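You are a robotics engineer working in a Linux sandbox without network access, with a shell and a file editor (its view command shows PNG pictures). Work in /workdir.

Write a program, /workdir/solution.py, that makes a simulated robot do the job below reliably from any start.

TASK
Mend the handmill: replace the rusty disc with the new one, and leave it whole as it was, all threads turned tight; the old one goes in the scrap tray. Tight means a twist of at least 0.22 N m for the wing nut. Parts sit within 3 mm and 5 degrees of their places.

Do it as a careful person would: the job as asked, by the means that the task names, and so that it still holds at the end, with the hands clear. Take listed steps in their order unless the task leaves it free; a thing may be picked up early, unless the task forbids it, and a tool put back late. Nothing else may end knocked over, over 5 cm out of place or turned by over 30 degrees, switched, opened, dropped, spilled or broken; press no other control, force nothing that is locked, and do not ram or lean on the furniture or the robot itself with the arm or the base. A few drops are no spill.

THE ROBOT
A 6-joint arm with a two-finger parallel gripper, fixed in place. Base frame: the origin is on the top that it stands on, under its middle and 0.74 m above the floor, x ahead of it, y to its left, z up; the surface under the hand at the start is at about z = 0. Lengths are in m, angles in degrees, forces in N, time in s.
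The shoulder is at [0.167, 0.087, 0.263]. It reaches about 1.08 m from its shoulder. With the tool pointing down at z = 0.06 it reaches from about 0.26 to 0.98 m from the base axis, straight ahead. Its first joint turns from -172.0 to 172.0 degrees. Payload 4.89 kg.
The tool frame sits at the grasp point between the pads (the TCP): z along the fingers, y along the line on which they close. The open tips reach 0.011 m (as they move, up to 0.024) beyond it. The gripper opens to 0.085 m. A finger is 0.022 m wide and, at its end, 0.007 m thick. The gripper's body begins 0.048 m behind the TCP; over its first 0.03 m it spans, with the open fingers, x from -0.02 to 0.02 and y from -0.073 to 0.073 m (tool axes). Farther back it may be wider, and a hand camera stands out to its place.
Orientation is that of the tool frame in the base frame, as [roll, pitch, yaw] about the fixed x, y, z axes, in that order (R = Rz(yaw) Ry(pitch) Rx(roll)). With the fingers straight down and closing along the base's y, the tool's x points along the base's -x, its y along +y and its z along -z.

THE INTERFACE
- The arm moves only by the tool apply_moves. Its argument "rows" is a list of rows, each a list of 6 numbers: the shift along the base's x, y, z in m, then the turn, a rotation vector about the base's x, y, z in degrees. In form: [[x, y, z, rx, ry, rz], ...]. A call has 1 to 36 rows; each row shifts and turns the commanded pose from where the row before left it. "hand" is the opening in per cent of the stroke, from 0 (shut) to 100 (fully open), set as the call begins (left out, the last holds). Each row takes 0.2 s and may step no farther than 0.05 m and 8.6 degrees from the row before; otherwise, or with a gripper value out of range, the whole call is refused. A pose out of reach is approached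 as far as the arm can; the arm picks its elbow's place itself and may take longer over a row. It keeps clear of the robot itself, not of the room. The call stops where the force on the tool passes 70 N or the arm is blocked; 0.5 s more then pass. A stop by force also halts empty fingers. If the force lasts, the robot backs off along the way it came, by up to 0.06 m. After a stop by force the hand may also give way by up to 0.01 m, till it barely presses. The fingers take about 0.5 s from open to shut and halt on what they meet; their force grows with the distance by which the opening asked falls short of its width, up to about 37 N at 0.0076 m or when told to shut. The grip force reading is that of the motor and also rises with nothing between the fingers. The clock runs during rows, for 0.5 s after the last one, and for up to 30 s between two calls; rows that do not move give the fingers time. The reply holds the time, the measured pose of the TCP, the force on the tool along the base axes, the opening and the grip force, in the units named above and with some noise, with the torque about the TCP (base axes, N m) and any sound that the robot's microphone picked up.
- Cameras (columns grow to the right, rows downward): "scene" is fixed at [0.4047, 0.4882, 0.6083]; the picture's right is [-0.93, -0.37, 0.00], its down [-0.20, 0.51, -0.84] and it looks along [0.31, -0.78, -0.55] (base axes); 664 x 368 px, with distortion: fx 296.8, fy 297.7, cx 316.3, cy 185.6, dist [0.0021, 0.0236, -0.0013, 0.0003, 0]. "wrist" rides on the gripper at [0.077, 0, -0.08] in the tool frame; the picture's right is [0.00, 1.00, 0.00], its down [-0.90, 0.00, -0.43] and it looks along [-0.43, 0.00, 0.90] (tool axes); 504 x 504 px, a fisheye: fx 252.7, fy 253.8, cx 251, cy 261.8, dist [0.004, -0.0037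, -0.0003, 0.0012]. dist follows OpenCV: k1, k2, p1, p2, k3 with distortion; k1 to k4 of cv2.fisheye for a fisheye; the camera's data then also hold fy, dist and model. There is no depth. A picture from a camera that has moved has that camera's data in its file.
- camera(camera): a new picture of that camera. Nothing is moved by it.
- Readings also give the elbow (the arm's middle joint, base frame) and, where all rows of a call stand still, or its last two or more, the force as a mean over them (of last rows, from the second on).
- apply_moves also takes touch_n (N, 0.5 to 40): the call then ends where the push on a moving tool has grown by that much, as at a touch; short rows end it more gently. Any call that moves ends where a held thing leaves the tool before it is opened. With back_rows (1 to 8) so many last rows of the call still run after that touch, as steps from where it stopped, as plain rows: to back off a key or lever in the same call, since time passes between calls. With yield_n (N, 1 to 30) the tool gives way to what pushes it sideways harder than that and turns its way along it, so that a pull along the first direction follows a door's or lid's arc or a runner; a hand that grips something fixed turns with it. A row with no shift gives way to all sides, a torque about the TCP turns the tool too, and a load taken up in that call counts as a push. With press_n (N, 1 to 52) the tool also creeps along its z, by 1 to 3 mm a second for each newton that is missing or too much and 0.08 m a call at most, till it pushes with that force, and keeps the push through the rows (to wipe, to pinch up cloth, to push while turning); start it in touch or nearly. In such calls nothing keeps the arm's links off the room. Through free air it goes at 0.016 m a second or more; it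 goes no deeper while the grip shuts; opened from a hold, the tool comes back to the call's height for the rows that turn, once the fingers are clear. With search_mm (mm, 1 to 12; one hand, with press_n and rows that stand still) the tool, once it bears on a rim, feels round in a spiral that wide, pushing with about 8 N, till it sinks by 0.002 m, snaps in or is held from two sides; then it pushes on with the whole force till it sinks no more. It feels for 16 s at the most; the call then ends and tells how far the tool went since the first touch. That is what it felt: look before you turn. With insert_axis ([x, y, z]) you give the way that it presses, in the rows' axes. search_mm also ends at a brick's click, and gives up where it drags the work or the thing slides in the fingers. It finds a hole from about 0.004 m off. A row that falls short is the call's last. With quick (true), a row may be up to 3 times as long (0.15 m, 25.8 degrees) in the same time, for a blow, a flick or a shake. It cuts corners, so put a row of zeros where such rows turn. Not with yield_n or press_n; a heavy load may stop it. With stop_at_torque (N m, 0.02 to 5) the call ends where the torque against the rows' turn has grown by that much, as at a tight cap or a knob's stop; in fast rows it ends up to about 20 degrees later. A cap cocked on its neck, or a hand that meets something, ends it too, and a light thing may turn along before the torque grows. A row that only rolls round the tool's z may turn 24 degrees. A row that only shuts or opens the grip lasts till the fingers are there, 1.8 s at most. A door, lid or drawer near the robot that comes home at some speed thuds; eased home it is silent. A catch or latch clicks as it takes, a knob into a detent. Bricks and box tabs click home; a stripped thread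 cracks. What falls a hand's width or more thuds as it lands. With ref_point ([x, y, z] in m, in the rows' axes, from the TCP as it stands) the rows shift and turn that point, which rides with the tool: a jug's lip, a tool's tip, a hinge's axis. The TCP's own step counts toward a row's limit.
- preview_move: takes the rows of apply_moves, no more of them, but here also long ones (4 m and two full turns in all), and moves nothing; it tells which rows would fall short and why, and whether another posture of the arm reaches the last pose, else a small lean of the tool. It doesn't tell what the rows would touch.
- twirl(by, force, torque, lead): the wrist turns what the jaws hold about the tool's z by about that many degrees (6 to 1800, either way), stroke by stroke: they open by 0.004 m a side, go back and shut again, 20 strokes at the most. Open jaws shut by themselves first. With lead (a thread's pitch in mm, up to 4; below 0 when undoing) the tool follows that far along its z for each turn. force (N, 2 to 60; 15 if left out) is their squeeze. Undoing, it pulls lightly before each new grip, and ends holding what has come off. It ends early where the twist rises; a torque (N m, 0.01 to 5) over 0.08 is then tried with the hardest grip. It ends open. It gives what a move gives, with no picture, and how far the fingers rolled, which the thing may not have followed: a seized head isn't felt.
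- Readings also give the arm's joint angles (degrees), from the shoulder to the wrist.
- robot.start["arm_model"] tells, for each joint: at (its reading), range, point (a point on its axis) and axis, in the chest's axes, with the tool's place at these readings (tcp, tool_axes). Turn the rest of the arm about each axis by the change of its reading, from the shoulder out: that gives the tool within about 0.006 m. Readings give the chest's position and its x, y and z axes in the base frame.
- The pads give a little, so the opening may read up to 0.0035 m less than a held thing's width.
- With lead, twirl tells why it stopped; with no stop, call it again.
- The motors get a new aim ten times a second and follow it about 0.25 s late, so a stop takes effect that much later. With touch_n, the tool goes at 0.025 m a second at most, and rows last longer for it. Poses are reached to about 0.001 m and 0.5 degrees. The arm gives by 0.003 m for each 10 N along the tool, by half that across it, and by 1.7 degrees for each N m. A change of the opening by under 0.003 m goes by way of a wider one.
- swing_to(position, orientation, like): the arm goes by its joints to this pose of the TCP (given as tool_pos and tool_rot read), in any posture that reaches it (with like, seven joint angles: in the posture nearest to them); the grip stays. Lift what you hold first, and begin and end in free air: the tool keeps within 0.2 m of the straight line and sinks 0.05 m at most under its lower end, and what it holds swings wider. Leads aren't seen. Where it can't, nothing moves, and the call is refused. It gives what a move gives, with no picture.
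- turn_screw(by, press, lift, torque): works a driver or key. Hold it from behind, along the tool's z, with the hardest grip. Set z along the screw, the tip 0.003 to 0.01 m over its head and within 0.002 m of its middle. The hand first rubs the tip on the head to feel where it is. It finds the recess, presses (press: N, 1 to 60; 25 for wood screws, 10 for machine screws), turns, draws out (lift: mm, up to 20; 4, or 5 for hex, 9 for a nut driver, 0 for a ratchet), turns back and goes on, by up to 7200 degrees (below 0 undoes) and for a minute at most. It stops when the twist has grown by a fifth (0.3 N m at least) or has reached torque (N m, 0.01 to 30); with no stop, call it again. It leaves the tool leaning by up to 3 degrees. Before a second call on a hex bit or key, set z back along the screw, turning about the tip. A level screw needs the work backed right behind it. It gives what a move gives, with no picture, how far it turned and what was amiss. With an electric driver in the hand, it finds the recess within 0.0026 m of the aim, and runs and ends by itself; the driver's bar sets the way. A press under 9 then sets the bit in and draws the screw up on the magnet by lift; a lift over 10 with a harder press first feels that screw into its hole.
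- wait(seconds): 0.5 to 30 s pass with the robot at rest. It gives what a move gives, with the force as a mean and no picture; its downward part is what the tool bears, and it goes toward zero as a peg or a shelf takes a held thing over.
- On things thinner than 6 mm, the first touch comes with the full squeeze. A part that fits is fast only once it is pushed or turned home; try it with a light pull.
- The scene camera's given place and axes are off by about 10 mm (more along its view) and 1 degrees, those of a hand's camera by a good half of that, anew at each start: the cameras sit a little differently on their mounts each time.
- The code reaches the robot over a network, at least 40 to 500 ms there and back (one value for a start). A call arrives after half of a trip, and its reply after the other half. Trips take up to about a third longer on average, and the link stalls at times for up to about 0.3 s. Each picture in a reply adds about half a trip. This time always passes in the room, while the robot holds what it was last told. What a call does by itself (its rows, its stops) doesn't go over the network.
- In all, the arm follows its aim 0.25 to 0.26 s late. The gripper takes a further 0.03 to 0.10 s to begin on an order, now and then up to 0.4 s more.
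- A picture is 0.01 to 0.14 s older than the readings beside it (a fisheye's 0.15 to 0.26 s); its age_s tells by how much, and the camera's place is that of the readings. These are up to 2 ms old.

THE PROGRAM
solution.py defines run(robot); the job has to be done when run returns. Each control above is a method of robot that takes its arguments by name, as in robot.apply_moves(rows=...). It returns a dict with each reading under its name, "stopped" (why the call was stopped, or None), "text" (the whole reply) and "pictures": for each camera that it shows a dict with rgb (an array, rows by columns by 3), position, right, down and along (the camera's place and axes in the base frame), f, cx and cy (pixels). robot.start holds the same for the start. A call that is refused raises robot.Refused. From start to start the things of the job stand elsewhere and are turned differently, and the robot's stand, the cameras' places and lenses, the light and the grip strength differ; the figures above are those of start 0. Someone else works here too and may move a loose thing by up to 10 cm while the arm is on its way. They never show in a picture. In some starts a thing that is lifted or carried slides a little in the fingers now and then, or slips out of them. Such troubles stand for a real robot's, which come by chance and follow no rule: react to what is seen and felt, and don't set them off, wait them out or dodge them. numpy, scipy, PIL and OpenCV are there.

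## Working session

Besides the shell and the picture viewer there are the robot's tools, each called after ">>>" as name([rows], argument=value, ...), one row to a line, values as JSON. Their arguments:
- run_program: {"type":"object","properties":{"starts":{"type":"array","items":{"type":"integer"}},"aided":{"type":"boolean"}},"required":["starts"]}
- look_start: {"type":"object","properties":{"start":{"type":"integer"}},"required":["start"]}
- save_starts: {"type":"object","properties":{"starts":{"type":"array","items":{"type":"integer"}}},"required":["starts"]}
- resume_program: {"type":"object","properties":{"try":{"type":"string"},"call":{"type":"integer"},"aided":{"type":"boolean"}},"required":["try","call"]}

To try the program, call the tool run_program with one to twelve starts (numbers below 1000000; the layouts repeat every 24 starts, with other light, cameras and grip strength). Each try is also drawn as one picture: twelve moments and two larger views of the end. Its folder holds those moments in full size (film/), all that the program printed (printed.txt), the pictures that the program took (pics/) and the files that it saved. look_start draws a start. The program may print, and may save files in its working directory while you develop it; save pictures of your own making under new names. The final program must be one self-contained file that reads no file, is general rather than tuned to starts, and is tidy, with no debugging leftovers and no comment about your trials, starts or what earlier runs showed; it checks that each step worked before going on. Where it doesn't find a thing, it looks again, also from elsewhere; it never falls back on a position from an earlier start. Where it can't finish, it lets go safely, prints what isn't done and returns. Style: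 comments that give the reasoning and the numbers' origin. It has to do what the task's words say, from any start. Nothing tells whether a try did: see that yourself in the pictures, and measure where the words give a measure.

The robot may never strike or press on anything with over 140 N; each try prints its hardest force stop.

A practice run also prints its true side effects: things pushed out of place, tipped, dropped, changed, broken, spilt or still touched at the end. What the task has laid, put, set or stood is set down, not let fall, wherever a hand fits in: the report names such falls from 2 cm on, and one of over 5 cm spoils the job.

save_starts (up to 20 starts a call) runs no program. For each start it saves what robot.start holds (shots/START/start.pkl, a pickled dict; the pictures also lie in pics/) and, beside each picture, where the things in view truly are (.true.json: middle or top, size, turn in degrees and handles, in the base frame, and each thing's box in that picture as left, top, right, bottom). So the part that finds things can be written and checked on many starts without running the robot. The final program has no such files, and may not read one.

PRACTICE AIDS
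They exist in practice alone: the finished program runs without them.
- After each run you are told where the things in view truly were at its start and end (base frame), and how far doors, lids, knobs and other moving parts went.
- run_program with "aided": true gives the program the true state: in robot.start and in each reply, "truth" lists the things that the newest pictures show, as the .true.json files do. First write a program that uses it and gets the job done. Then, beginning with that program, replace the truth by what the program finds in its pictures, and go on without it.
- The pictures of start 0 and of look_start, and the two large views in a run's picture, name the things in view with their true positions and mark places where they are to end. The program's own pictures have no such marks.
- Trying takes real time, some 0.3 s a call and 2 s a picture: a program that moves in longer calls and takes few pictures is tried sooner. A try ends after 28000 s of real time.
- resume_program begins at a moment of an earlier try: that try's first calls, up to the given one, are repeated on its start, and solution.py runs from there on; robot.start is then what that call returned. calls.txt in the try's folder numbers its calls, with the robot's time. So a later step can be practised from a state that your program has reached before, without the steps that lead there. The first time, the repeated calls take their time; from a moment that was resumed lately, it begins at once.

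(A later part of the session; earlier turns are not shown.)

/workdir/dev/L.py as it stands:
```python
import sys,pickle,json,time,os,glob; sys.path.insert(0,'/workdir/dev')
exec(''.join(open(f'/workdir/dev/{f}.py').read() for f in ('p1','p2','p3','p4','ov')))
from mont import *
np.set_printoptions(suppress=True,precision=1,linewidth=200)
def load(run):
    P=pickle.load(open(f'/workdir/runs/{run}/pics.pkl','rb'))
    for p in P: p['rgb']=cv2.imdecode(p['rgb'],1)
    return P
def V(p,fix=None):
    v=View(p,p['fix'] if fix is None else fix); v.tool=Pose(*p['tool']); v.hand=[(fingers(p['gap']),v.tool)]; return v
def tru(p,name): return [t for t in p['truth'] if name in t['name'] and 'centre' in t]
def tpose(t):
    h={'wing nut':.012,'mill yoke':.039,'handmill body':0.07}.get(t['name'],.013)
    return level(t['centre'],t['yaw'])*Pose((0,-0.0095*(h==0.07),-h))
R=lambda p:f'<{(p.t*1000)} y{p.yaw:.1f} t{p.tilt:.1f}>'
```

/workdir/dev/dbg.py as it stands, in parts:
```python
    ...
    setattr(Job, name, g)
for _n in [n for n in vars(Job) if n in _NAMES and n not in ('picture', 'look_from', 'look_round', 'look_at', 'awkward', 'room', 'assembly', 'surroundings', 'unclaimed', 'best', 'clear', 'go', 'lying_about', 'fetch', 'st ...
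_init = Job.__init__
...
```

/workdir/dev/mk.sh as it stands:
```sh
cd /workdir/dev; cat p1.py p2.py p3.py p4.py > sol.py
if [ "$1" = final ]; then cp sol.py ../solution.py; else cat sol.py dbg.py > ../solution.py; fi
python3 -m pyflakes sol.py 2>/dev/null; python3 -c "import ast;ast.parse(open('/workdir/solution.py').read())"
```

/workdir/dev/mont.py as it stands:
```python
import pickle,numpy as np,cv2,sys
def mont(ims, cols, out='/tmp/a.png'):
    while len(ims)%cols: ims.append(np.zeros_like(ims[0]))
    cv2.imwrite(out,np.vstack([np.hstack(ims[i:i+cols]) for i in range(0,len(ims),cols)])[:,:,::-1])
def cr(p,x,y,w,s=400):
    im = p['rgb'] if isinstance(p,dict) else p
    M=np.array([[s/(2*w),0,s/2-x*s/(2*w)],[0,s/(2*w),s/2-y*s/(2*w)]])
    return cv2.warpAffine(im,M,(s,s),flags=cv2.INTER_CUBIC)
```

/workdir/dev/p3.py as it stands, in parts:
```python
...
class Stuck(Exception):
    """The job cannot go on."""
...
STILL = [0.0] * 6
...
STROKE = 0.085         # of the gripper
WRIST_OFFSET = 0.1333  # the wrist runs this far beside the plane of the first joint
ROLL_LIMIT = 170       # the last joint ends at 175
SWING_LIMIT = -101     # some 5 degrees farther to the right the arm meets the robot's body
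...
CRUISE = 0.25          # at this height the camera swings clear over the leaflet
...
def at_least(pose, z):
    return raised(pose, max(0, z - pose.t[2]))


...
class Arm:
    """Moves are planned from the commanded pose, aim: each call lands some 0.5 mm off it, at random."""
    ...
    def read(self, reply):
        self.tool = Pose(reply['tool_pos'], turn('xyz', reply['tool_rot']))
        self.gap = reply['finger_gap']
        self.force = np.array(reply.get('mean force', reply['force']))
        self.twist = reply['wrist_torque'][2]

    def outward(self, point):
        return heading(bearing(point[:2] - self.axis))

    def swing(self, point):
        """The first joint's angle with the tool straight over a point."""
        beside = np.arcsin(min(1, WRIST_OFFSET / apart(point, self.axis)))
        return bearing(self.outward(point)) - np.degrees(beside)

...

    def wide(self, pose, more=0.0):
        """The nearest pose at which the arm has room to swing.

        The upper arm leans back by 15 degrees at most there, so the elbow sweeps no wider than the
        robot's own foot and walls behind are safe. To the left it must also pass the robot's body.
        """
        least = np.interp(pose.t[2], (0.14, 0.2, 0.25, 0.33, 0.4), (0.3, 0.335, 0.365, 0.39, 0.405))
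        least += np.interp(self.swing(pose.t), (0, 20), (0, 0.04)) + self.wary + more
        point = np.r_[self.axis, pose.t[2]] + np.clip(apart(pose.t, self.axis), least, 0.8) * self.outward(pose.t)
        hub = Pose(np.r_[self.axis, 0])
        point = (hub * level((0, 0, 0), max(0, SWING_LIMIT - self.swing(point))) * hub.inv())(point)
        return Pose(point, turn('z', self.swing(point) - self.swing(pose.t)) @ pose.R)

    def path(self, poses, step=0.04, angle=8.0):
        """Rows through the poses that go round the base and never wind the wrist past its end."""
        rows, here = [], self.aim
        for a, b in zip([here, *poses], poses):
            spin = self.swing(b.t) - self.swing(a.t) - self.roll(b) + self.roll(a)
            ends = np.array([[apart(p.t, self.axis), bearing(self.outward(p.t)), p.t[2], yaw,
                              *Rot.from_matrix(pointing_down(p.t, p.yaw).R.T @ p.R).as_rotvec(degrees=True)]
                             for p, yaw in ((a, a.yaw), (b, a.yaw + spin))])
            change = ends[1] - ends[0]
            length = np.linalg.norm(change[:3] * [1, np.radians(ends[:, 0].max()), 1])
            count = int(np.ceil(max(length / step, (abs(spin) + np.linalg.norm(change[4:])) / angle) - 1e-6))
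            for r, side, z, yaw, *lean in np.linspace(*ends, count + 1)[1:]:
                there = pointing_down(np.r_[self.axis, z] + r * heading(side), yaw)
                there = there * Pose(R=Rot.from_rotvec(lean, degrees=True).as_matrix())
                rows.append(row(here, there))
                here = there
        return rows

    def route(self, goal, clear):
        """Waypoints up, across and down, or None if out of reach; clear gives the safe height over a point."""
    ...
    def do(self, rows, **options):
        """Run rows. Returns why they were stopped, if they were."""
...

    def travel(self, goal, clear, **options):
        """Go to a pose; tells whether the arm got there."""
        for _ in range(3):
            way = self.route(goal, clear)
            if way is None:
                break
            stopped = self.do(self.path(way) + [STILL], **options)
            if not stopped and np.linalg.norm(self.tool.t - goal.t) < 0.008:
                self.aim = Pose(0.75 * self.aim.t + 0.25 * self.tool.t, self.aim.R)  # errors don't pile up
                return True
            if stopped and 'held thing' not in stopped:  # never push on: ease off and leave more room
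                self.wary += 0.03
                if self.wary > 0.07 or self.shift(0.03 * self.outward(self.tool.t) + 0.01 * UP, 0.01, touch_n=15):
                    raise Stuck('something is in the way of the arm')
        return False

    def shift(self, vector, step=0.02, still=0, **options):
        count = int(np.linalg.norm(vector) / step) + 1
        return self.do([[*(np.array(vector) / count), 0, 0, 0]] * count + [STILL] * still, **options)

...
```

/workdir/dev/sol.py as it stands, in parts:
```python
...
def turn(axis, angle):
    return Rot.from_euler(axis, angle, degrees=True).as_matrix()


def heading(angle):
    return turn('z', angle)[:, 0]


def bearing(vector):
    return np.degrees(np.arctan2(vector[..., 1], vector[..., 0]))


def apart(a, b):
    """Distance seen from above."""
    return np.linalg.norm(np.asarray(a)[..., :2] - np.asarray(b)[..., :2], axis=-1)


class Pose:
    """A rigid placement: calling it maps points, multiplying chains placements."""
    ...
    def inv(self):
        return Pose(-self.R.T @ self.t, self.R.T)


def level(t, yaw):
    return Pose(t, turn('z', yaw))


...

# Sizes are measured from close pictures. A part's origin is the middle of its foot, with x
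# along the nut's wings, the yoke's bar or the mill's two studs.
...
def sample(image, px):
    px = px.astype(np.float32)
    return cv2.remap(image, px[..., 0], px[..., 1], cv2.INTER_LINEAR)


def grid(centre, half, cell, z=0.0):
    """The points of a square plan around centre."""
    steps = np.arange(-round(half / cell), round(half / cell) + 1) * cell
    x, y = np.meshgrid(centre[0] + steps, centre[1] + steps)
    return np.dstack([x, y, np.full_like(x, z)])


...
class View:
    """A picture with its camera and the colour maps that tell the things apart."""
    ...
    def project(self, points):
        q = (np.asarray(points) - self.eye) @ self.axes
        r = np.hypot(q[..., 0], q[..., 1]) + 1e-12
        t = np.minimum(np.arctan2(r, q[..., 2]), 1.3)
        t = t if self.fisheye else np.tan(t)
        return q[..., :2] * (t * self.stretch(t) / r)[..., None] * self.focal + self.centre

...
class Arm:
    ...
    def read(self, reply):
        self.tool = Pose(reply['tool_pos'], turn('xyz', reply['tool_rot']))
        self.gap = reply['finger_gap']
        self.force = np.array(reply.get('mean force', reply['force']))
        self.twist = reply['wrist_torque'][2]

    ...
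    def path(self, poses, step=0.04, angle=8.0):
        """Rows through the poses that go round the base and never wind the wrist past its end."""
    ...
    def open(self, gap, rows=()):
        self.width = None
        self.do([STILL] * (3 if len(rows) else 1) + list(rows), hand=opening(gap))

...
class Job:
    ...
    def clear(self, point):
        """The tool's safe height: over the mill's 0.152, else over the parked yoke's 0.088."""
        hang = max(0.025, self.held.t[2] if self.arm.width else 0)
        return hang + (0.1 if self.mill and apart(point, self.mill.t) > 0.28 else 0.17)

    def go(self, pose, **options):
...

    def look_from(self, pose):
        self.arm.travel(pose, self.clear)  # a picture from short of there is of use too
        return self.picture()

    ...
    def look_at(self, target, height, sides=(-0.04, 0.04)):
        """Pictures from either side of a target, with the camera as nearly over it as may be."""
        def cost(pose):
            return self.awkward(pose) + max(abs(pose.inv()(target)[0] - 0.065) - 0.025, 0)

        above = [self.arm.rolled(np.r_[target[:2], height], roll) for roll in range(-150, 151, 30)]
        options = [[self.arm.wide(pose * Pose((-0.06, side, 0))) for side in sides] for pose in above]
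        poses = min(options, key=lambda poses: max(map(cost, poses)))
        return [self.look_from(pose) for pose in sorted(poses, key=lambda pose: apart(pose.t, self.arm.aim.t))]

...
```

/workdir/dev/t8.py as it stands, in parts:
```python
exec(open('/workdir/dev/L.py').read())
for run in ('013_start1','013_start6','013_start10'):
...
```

```bash
cd /workdir; ls shots; cat > /tmp/a.py <<'E'
exec(open('/workdir/dev/L.py').read())
ims=[]
for s in (1,4,7,9,12,13,21,25,28,31,33,36,37):
    f=f'shots/{s}/start.pkl'
    if not os.path.exists(f): continue
    d=pickle.load(open(f,'rb')); im=np.ascontiguousarray(cv2.resize(d['pictures']['scene']['rgb'],(600,340)))
    cv2.putText(im,str(s),(5,25),0,0.9,(255,255,0),2); ims.append(im)
mont(ims,3,'/workdir/pics/lean.png')
E
python3 /tmp/a.py
```

```text
0
1
10
11
12
13
14
15
17
18
19
2
20
21
22
23
24
25
26
27
28
29
3
30
31
32
33
34
35
36
37
38
39
4
41
42
43
5
6
7
8
9
```

View /workdir/pics/lean.png

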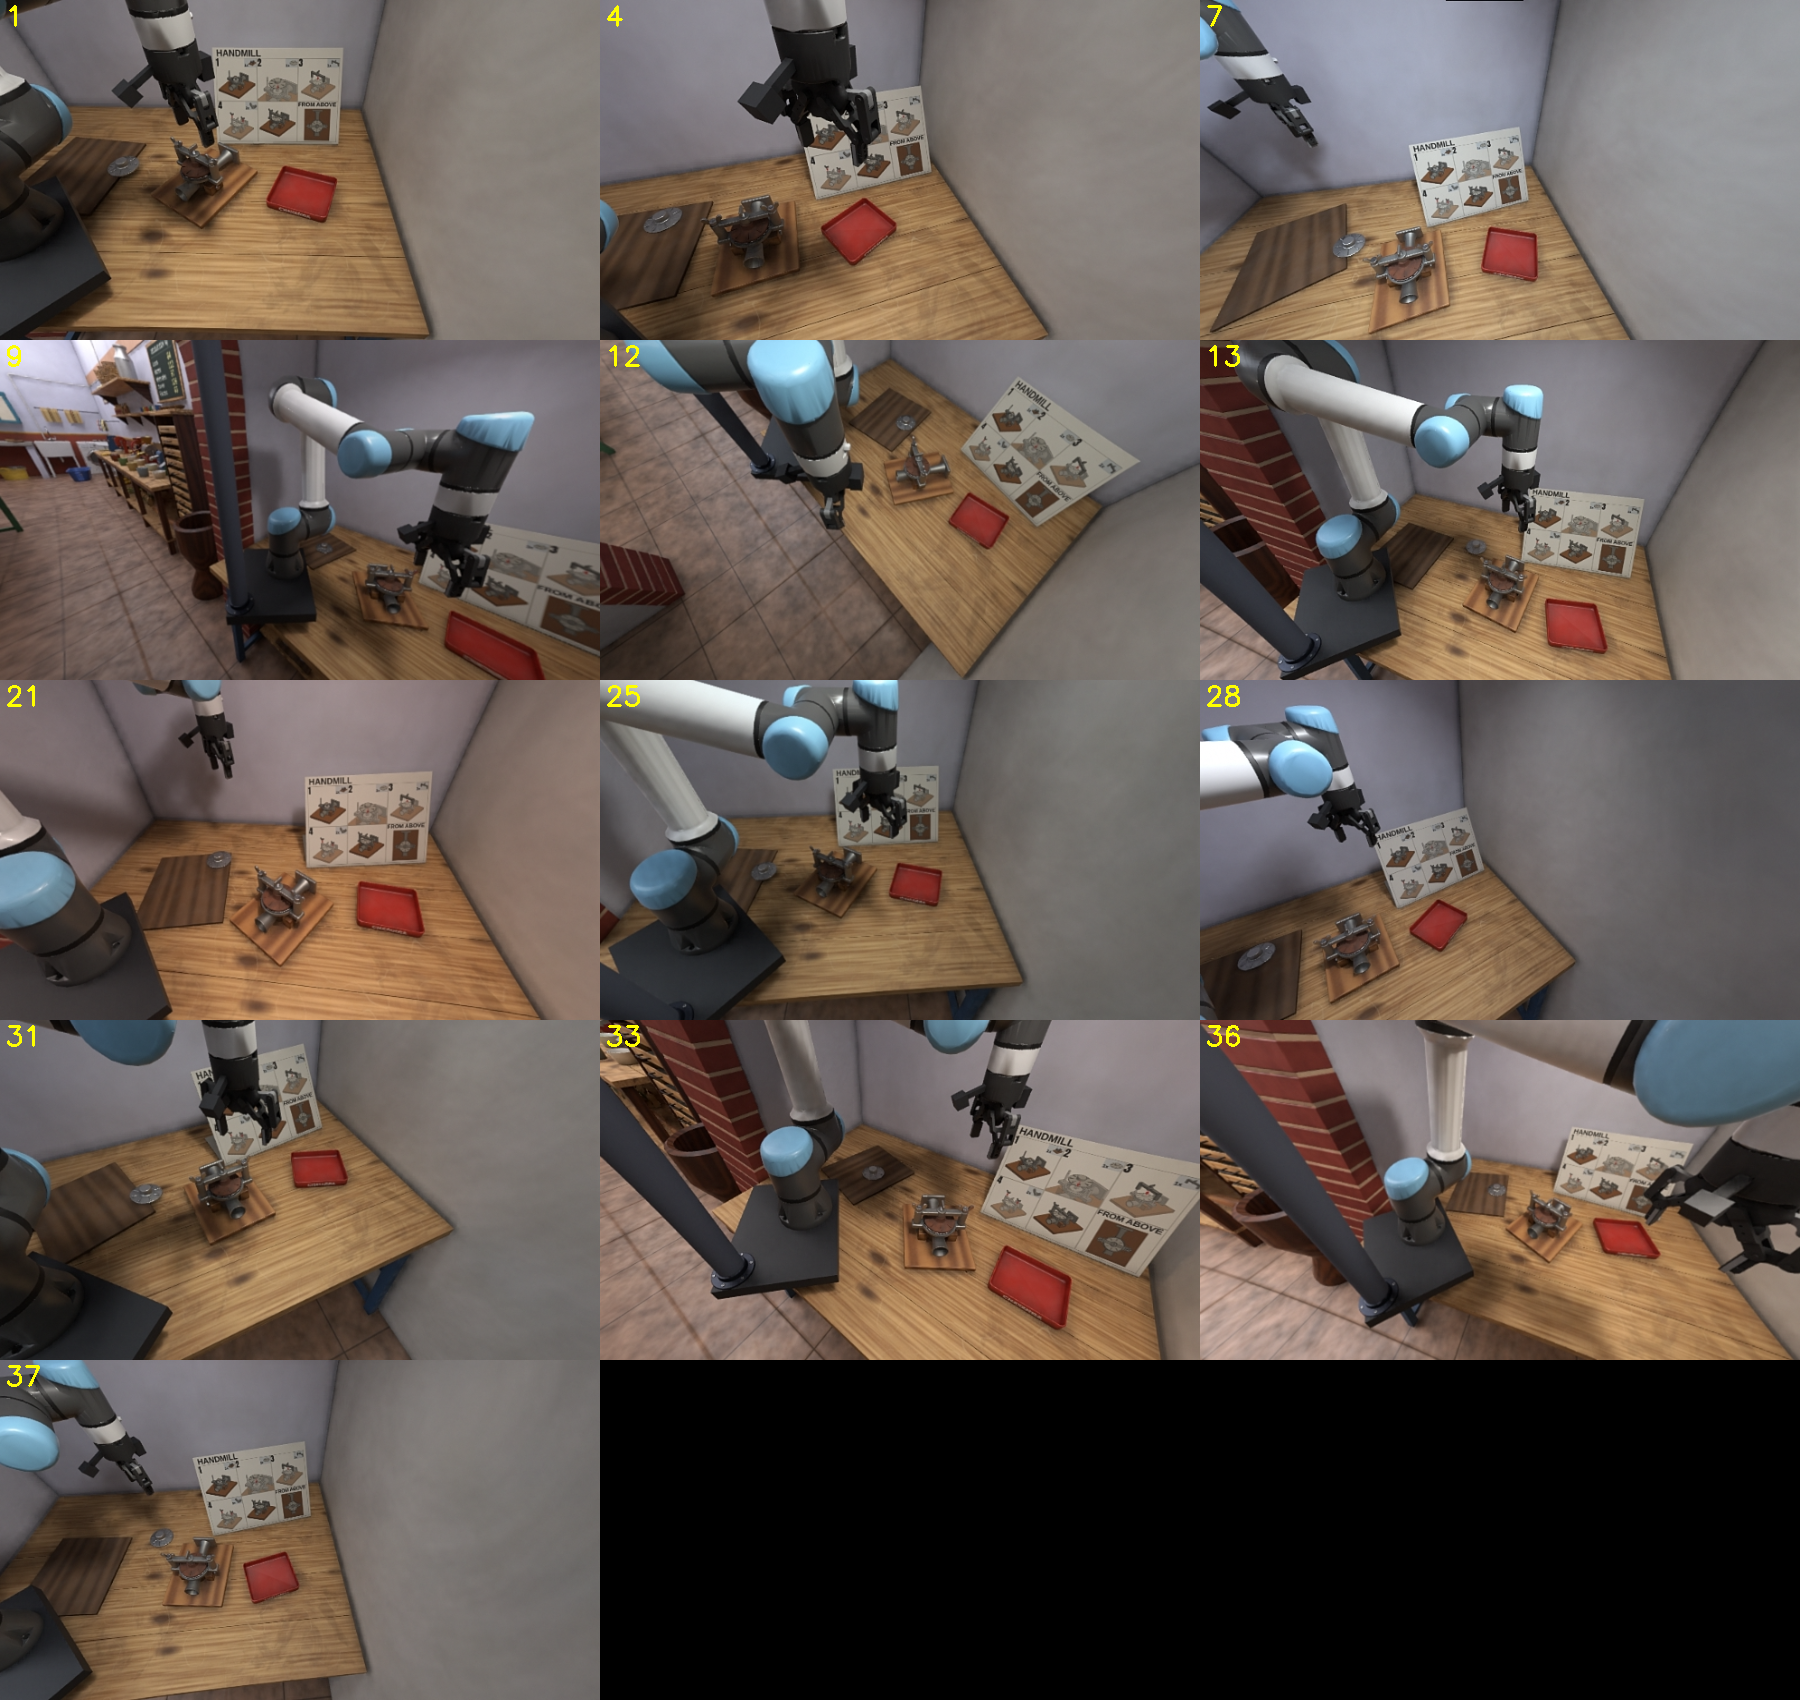

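```bash
cd /workdir; cat > /tmp/a.py <<'E'
exec(open('/workdir/dev/L.py').read())
import re
def lean(p):
    x,y,z=p; r=np.hypot(x-0.06,y); sw=np.degrees(np.arctan2(y,x-0.06)-np.arcsin(0.1333/r))
    d=np.sqrt(r*r-0.1333**2)-0.0997; h=z+0.242-0.2628; D=np.hypot(d,h)
    a=np.arccos((0.425**2+D*D-0.3922**2)/(2*0.425*D))+np.arctan2(h,d)
    return sw,-0.425*np.cos(a)
for run in ('022_start7','023_start13','023_start12','023_start21'):
    pts=[]
    for l in open(f'runs/{run}/log.txt'):
        m=re.search(r'-> \[([^\]]*)\]',l)
        if m:
            p=np.array(m.group(1).split(),float)/1e3; sw,b=lean(p)
            if sw>-40 and b>0.02: pts.append((round(sw),round(b*1e3),'leant' in l))
    print(run,sorted(set(pts)))
# plan views from the scene camera at heights of the table and foot
ims=[]
for s in (13,36,12,33):
    d=pickle.load(open(f'shots/{s}/start.pkl','rb')); v=View(d['pictures']['scene'])
    for z in (0.0,0.1):
        g=grid((0.0,0.15),0.35,0.0015,z); im=np.ascontiguousarray(sample(d['pictures']['scene']['rgb'],v.project(g)))
        im=np.clip(255*(im/255.)**0.6,0,255).astype('u1')
        c=(int((0.06+0.35)/0.0015),int(0.2/0.0015))
        for r in (0.2,0.25,0.3): cv2.circle(im,c,int(r/0.0015),(0,255,0),1)
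        cv2.circle(im,c,3,(0,255,0),-1)
        ims.append(im[::-1])
mont(ims,4,'/workdir/pics/lean.png')
E
python3 /tmp/a.py
```

```text
022_start7 [(-38, 67, False), (-38, 68, False), (-37, 28, False), (-37, 33, False), (-36, 78, False), (-35, 45, False), (-35, 46, False), (-32, 44, False), (-32, 46, False), (-31, 48, False), (-30, 107, False), (-30, 108, False), (-29, 110, False), (-26, 23, False), (5, 74, True), (7, 46, False), (7, 67, False)]
023_start13 [(-39, 41, False), (-38, 45, False), (-26, 110, False), (-26, 111, False)]
023_start12 [(-32, 55, False), (-15, 102, True), (-14, 99, False), (-14, 99, True), (-13, 71, False), (-13, 109, True), (-13, 110, True), (-12, 80, True)]
023_start21 [(-38, 69, False), (-14, 99, False), (-14, 99, True), (-14, 100, True), (-13, 70, False), (-13, 109, True), (-13, 110, True), (-12, 79, True)]
```

View /workdir/pics/lean.png

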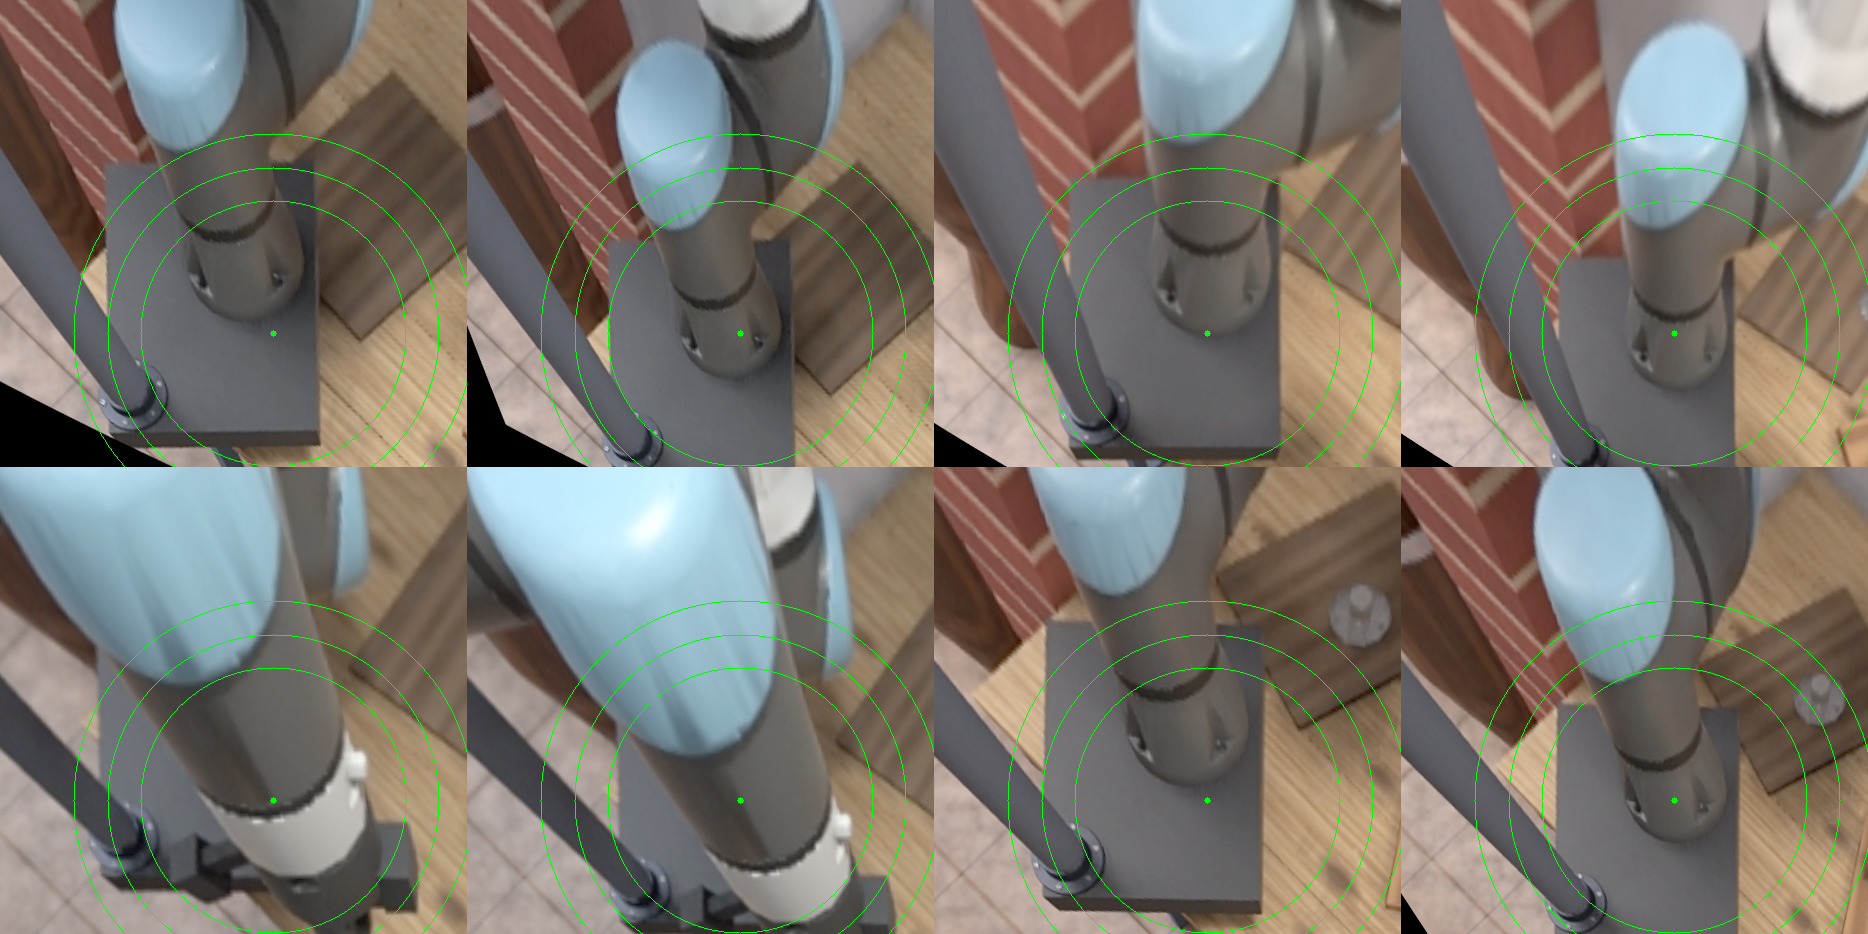

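```bash
cd /workdir; python3 - <<'E'
s=open('dev/p3.py').read()
a=s.index('    def wide(self'); b=s.index('    def path(self')
s=s[:a]+'''    def wide(self, pose, more=0.0):
        """The nearest pose at which the arm has room to swing.

        The nearer and higher the tool, the farther back the elbow stands. Swung to the right it is
        over the table; otherwise it is behind the foot, where a wall or a pier may be, and has to
        stay nearly over the shoulder.
        """
        back = np.interp(self.swing(pose.t), (-35, -15), (0.11, 0.03))
        drop = np.sqrt(UPPER_ARM ** 2 - back ** 2) - pose.t[2] + 0.021  # from the elbow to the wrist
        ahead = np.sqrt(max(FOREARM ** 2 - drop ** 2, 0)) - back + 0.1
        least = max(np.hypot(ahead, WRIST_OFFSET), 0.3) + self.wary + more
        point = np.r_[self.axis, pose.t[2]] + np.clip(apart(pose.t, self.axis), least, 0.8) * self.outward(pose.t)
        hub = Pose(np.r_[self.axis, 0])
        point = (hub * level((0, 0, 0), max(0, SWING_LIMIT - self.swing(point))) * hub.inv())(point)
        return Pose(point, turn('z', self.swing(point) - self.swing(pose.t)) @ pose.R)

'''+s[b:]
s=s.replace("""WRIST_OFFSET = 0.1333""","""UPPER_ARM, FOREARM = 0.425, 0.392  # these and the wrist's offsets are from the arm's model
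WRIST_OFFSET = 0.1333""")
s=s.replace("""        self.twist = reply['wrist_torque'][2]
""","""        self.twist = reply['wrist_torque'][2]
        self.leant = 'leant on' in reply.get('text', '')
""")
a=s.index('    def travel(self'); b=s.index('    def shift(self')
s=s[:a]+'''    def travel(self, goal, clear, tries=3, **options):
        """Go to a pose; tells whether the arm got there."""
        for _ in range(tries):
            way = self.route(goal, clear)
            if way is None:
                break
            stopped = self.do(self.path(way) + [STILL], **options)
            if self.leant or stopped and 'held thing' not in stopped:  # never push on: ease off, leave more room
                self.wary += 0.03
                if self.wary > 0.1 or self.shift(0.03 * self.outward(self.tool.t), 0.01, touch_n=15):
                    raise Stuck('something is in the way of the arm')
            elif not stopped and np.linalg.norm(self.tool.t - goal.t) < 0.008:
                self.aim = Pose(0.75 * self.aim.t + 0.25 * self.tool.t, self.aim.R)  # errors don't pile up
                return True
        return False

'''+s[b:]
open('dev/p3.py','w').write(s)

s=open('dev/p4.py').read()
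s=s.replace('''        return hang + (0.1 if self.mill and apart(point, self.mill.t) > 0.28 else 0.17)
''','''        way = [point, self.arm.wide(Pose(np.r_[point[:2], CRUISE])).t]
        return hang + (0.1 if self.mill and apart(way, self.mill.t).min() > 0.21 else 0.17)
''')
s=s.replace('''        self.arm.travel(pose, self.clear)  # a picture from short of there is of use too
''','''        self.arm.travel(self.lookout(pose), self.clear, 1)  # a picture from short of there is of use too
''')
s=s.replace('''    def look_from(self, pose):
''','''    def lookout(self, pose):
        return self.arm.wide(at_least(pose, self.clear(pose.t)))

    def look_from(self, pose):
''')
s=s.replace("options = [[self.arm.wide(pose * Pose((-0.06, side, 0)))","options = [[self.lookout(pose * Pose((-0.06, side, 0)))")
open('dev/p4.py','w').write(s)
s=open('dev/dbg.py').read()
s=s.replace("'look_from', 'look_round'","'lookout', 'look_from', 'look_round'")
open('dev/dbg.py','w').write(s)
E
cat > /tmp/a.py <<'E'
exec(open('/workdir/dev/L.py').read())
class Rb: start=pickle.load(open('shots/0/start.pkl','rb'))
a=Arm(Rb)
for b in (-60,-10,0,10,60):
    print(b,[round(apart(a.wide(Pose(np.r_[a.axis,z]+0.25*heading(b))).t,a.axis),3) for z in (0.1,0.14,0.2,0.25,0.33,0.4)], [round(a.swing(a.wide(Pose(np.r_[a.axis,z]+0.25*heading(b))).t)) for z in (0.1,0.14,0.2,0.25,0.33,0.4)])
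E
python3 /tmp/a.py
```

```text
-60 [np.float64(0.3), np.float64(0.3), np.float64(0.334), np.float64(0.363), np.float64(0.392), np.float64(0.403)] [-86, -86, -84, -82, -80, -79]
-10 [np.float64(0.3), np.float64(0.3), np.float64(0.334), np.float64(0.363), np.float64(0.392), np.float64(0.403)] [-36, -36, -34, -32, -30, -29]
0 [np.float64(0.3), np.float64(0.3), np.float64(0.342), np.float64(0.372), np.float64(0.402), np.float64(0.414)] [-26, -26, -23, -21, -19, -19]
10 [np.float64(0.3), np.float64(0.32), np.float64(0.374), np.float64(0.405), np.float64(0.438), np.float64(0.451)] [-16, -15, -11, -9, -8, -7]
60 [np.float64(0.3), np.float64(0.343), np.float64(0.399), np.float64(0.431), np.float64(0.464), np.float64(0.478)] [34, 37, 40, 42, 43, 44]
```

```bash
cd /workdir; python3 - <<'E'
s=open('dev/p3.py').read()
s=s.replace("back = np.interp(self.swing(pose.t), (-35, -15), (0.11, 0.03))","back = np.interp(bearing(self.outward(pose.t)), (-15, 5), (0.11, 0.03))")
open('dev/p3.py','w').write(s)
E
python3 /tmp/a.py; sh dev/mk.sh; for s in 1 4 9 13 15 18 19 20 23 0; do echo "== $s"; grep -E 'RAISED|False|lose|None' runs/023_start$s/log.txt | grep -v -E '^  #|run_down' | cut -c1-200; grep -B1 'run_down:  True' runs/023_start$s/log.txt | grep '#' | cut -c1-170; done
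```

```text
-60 [np.float64(0.3), np.float64(0.3), np.float64(0.334), np.float64(0.363), np.float64(0.392), np.float64(0.403)] [-86, -86, -84, -82, -80, -79]
-10 [np.float64(0.3), np.float64(0.3), np.float64(0.349), np.float64(0.379), np.float64(0.41), np.float64(0.422)] [-36, -36, -32, -31, -29, -28]
0 [np.float64(0.3), np.float64(0.327), np.float64(0.382), np.float64(0.413), np.float64(0.446), np.float64(0.459)] [-26, -24, -20, -19, -17, -17]
10 [np.float64(0.3), np.float64(0.343), np.float64(0.399), np.float64(0.431), np.float64(0.464), np.float64(0.478)] [-16, -13, -10, -8, -7, -6]
60 [np.float64(0.3), np.float64(0.343), np.float64(0.399), np.float64(0.431), np.float64(0.464), np.float64(0.478)] [34, 37, 40, 42, 43, 44]
== 1
311s close_on: yoke True
319s set_down RAISED Slipped 
319s park RAISED Slipped 
320s lose: yoke 
346s close_on: yoke True
348s take RAISED Slipped 
349s lose: yoke 
365s close_on: yoke True
385s close_on: rusty disc True
388s locate_tray RAISED Slipped 
388s scrap RAISED Slipped 
389s lose: rusty disc 
398s close_on: rusty disc True
433s close_on: new disc True
482s close_on: yoke True
488s fit_part RAISED Slipped 
489s lose: yoke 
512s close_on: yoke True
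549s close_on: wing nut True
687s close_on: wing nut True
  #432 669s screw_on.run_down n1 dz0.0 rz-3  -> [420.8  -8.7 156.4] j4.1 F[-1.6 -0.8  1.1] T[0.02, 0.05, 0.63] g26.0/10 
  #505 814s screw_on.run_down n1 dz0.0 rz-3  -> [ 452.4 -133.2  156.1] j6.2 F[ 1.2 -4.8 -0.6] T[-0.06, -0.15, 0.87] g26.0/13 
== 4
316s close_on: yoke True
342s close_on: rusty disc True
379s close_on: new disc True
416s close_on: yoke True
456s close_on: wing nut True
604s close_on: wing nut True
  #333 584s screw_on.run_down n1 dz0.0 rz-3  -> [352.1  46.8 156.2] j4.7 F[ 1.6 -1.6 -0.1] T[-0.09, 0.17, 0.68] g25.7/15 
  #405 734s screw_on.run_down n1 dz0.0 rz-3  -> [446.6 -40.7 155.7] j2.0 F[-1.2 -0.2  1.6] T[0.01, -0.06, 0.66] g25.7/11 
== 9
299s close_on: yoke True
322s close_on: rusty disc True
354s close_on: new disc True
390s close_on: yoke True
425s close_on: wing nut True
560s close_on: wing nut True
  #336 544s screw_on.run_down n1 dz0.0 rz-3  -> [379.2 -68.6 155.6] j0.8 F[-0.5  2.9  1.9] T[0.01, -0.01, 0.66] g24.8/11 
  #403 679s screw_on.run_down n1 dz0.0 rz-3  -> [506.2 -91.8 155.2] j10.5 F[ 4.5 -0.1 -0.5] T[-0.01, 0.13, 0.58] g24.9/13 
== 13
355s close_on: yoke True
384s close_on: rusty disc True
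427s close_on: new disc True
474s close_on: yoke True
521s close_on: wing nut True
680s close_on: wing nut True
  #335 657s screw_on.run_down n1 dz0.0 rz-3  -> [ 459.5 -122.9  155.5] j3.5 F[-2.2 -0.5  2.2] T[0.03, -0.19, 0.58] g25.9/11 
  #406 819s screw_on.run_down n1 dz0.0 rz-3  -> [ 539.9 -223.   156.7] j0.7 F[ 2.5 -0.6 -0.2] T[-0.04, 0.16, 0.64] g25.8/10 
== 15
322s close_on: yoke True
350s close_on: rusty disc True
385s close_on: new disc True
429s close_on: yoke True
469s close_on: wing nut True
612s close_on: wing nut True
  #339 594s screw_on.run_down n1 dz0.0 rz-3  -> [387.1 -29.  157.5] j0.3 F[ 1.5 -0.2  0.3] T[-0.04, 0.0, 0.63] g24.8/10 
  #410 738s screw_on.run_down n1 dz0.0 rz-3  -> [ 295.1 -119.4  155.6] j3.4 F[ 0.  -0.9  0.8] T[-0.04, -0.21, 0.63] g25.2/10 
== 18
340s close_on: yoke True
366s close_on: rusty disc True
407s close_on: new disc True
447s close_on: yoke True
488s close_on: wing nut True
640s close_on: wing nut True
  #335 618s screw_on.run_down n1 dz0.0 rz-3  -> [ 487.5 -306.4  155.7] j0.3 F[-0.4 -0.1 -0.4] T[-0.04, -0.08, 0.58] g25.0/9 
  #406 770s screw_on.run_down n1 dz0.0 rz-3  -> [ 359.3 -305.9  155.1] j3.3 F[ 3.1 -1.4 -0.3] T[-0.08, -0.11, 0.66] g25.4/11 
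== 19
307s close_on: yoke True
331s close_on: rusty disc True
373s close_on: new disc True
410s close_on: yoke True
446s close_on: wing nut True
594s close_on: wing nut True
  #333 575s screw_on.run_down n1 dz0.0 rz-3  -> [ 441.4 -205.8  156. ] j3.0 F[ 1.6 -1.  -1.3] T[-0.01, -0.04, 0.63] g25.5/13 
  #402 720s screw_on.run_down n1 dz0.0 rz-3  -> [ 318.1 -173.3  155.5] j-3.0 F[-1.4  0.5  1.7] T[-0.06, -0.09, 0.51] g25.0/13 
== 20
319s close_on: yoke True
344s close_on: rusty disc True
380s close_on: new disc True
417s close_on: yoke True
461s close_on: wing nut True
611s close_on: wing nut True
  #333 591s screw_on.run_down n1 dz0.0 rz-3  -> [ 452.5 -178.   155.4] j4.1 F[-1.6  0.6  2.8] T[0.05, 0.02, 0.58] g25.6/10 
  #404 744s screw_on.run_down n1 dz0.0 rz-3  -> [ 324.6 -183.8  155.6] j2.1 F[-2.7 -4.1 -3.7] T[-0.02, -0.13, 0.69] g26.3/11 
== 23
320s close_on: yoke True
343s close_on: rusty disc True
345s take RAISED Slipped 
346s lose: rusty disc 
355s close_on: rusty disc True
392s close_on: new disc True
433s close_on: yoke True
470s close_on: wing nut True
609s close_on: wing nut True
  #354 591s screw_on.run_down n1 dz0.0 rz-3  -> [ 419.7 -235.3  155.3] j3.8 F[-0.4 -0.9 -0.1] T[-0.01, -0.12, 0.69] g26.1/8 
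  #424 733s screw_on.run_down n1 dz0.0 rz-3  -> [ 296.6 -273.6  155.7] j0.7 F[-0.1  0.2 -0.8] T[-0.02, 0.07, 0.54] g25.6/6 
== 0
55s close_on: yoke True
73s close_on: yoke True
360s close_on: yoke True
386s close_on: rusty disc True
427s close_on: new disc True
471s close_on: yoke True
509s close_on: wing nut True
654s close_on: wing nut True
795s close_on: yoke True
  #365 633s screw_on.run_down n1 dz0.0 rz-3  -> [418.  -66.9 155.4] j1.4 F[-0.9 -0.7  0.1] T[-0.04, 0.02, 0.53] g25.2/8 
  #435 780s screw_on.run_down n1 dz0.0 rz-3  -> [290.4 -76.5 155.2] j1.8 F[ 1.  -1.1  0.2] T[0.03, 0.18, 0.64] g25.3/9 
```

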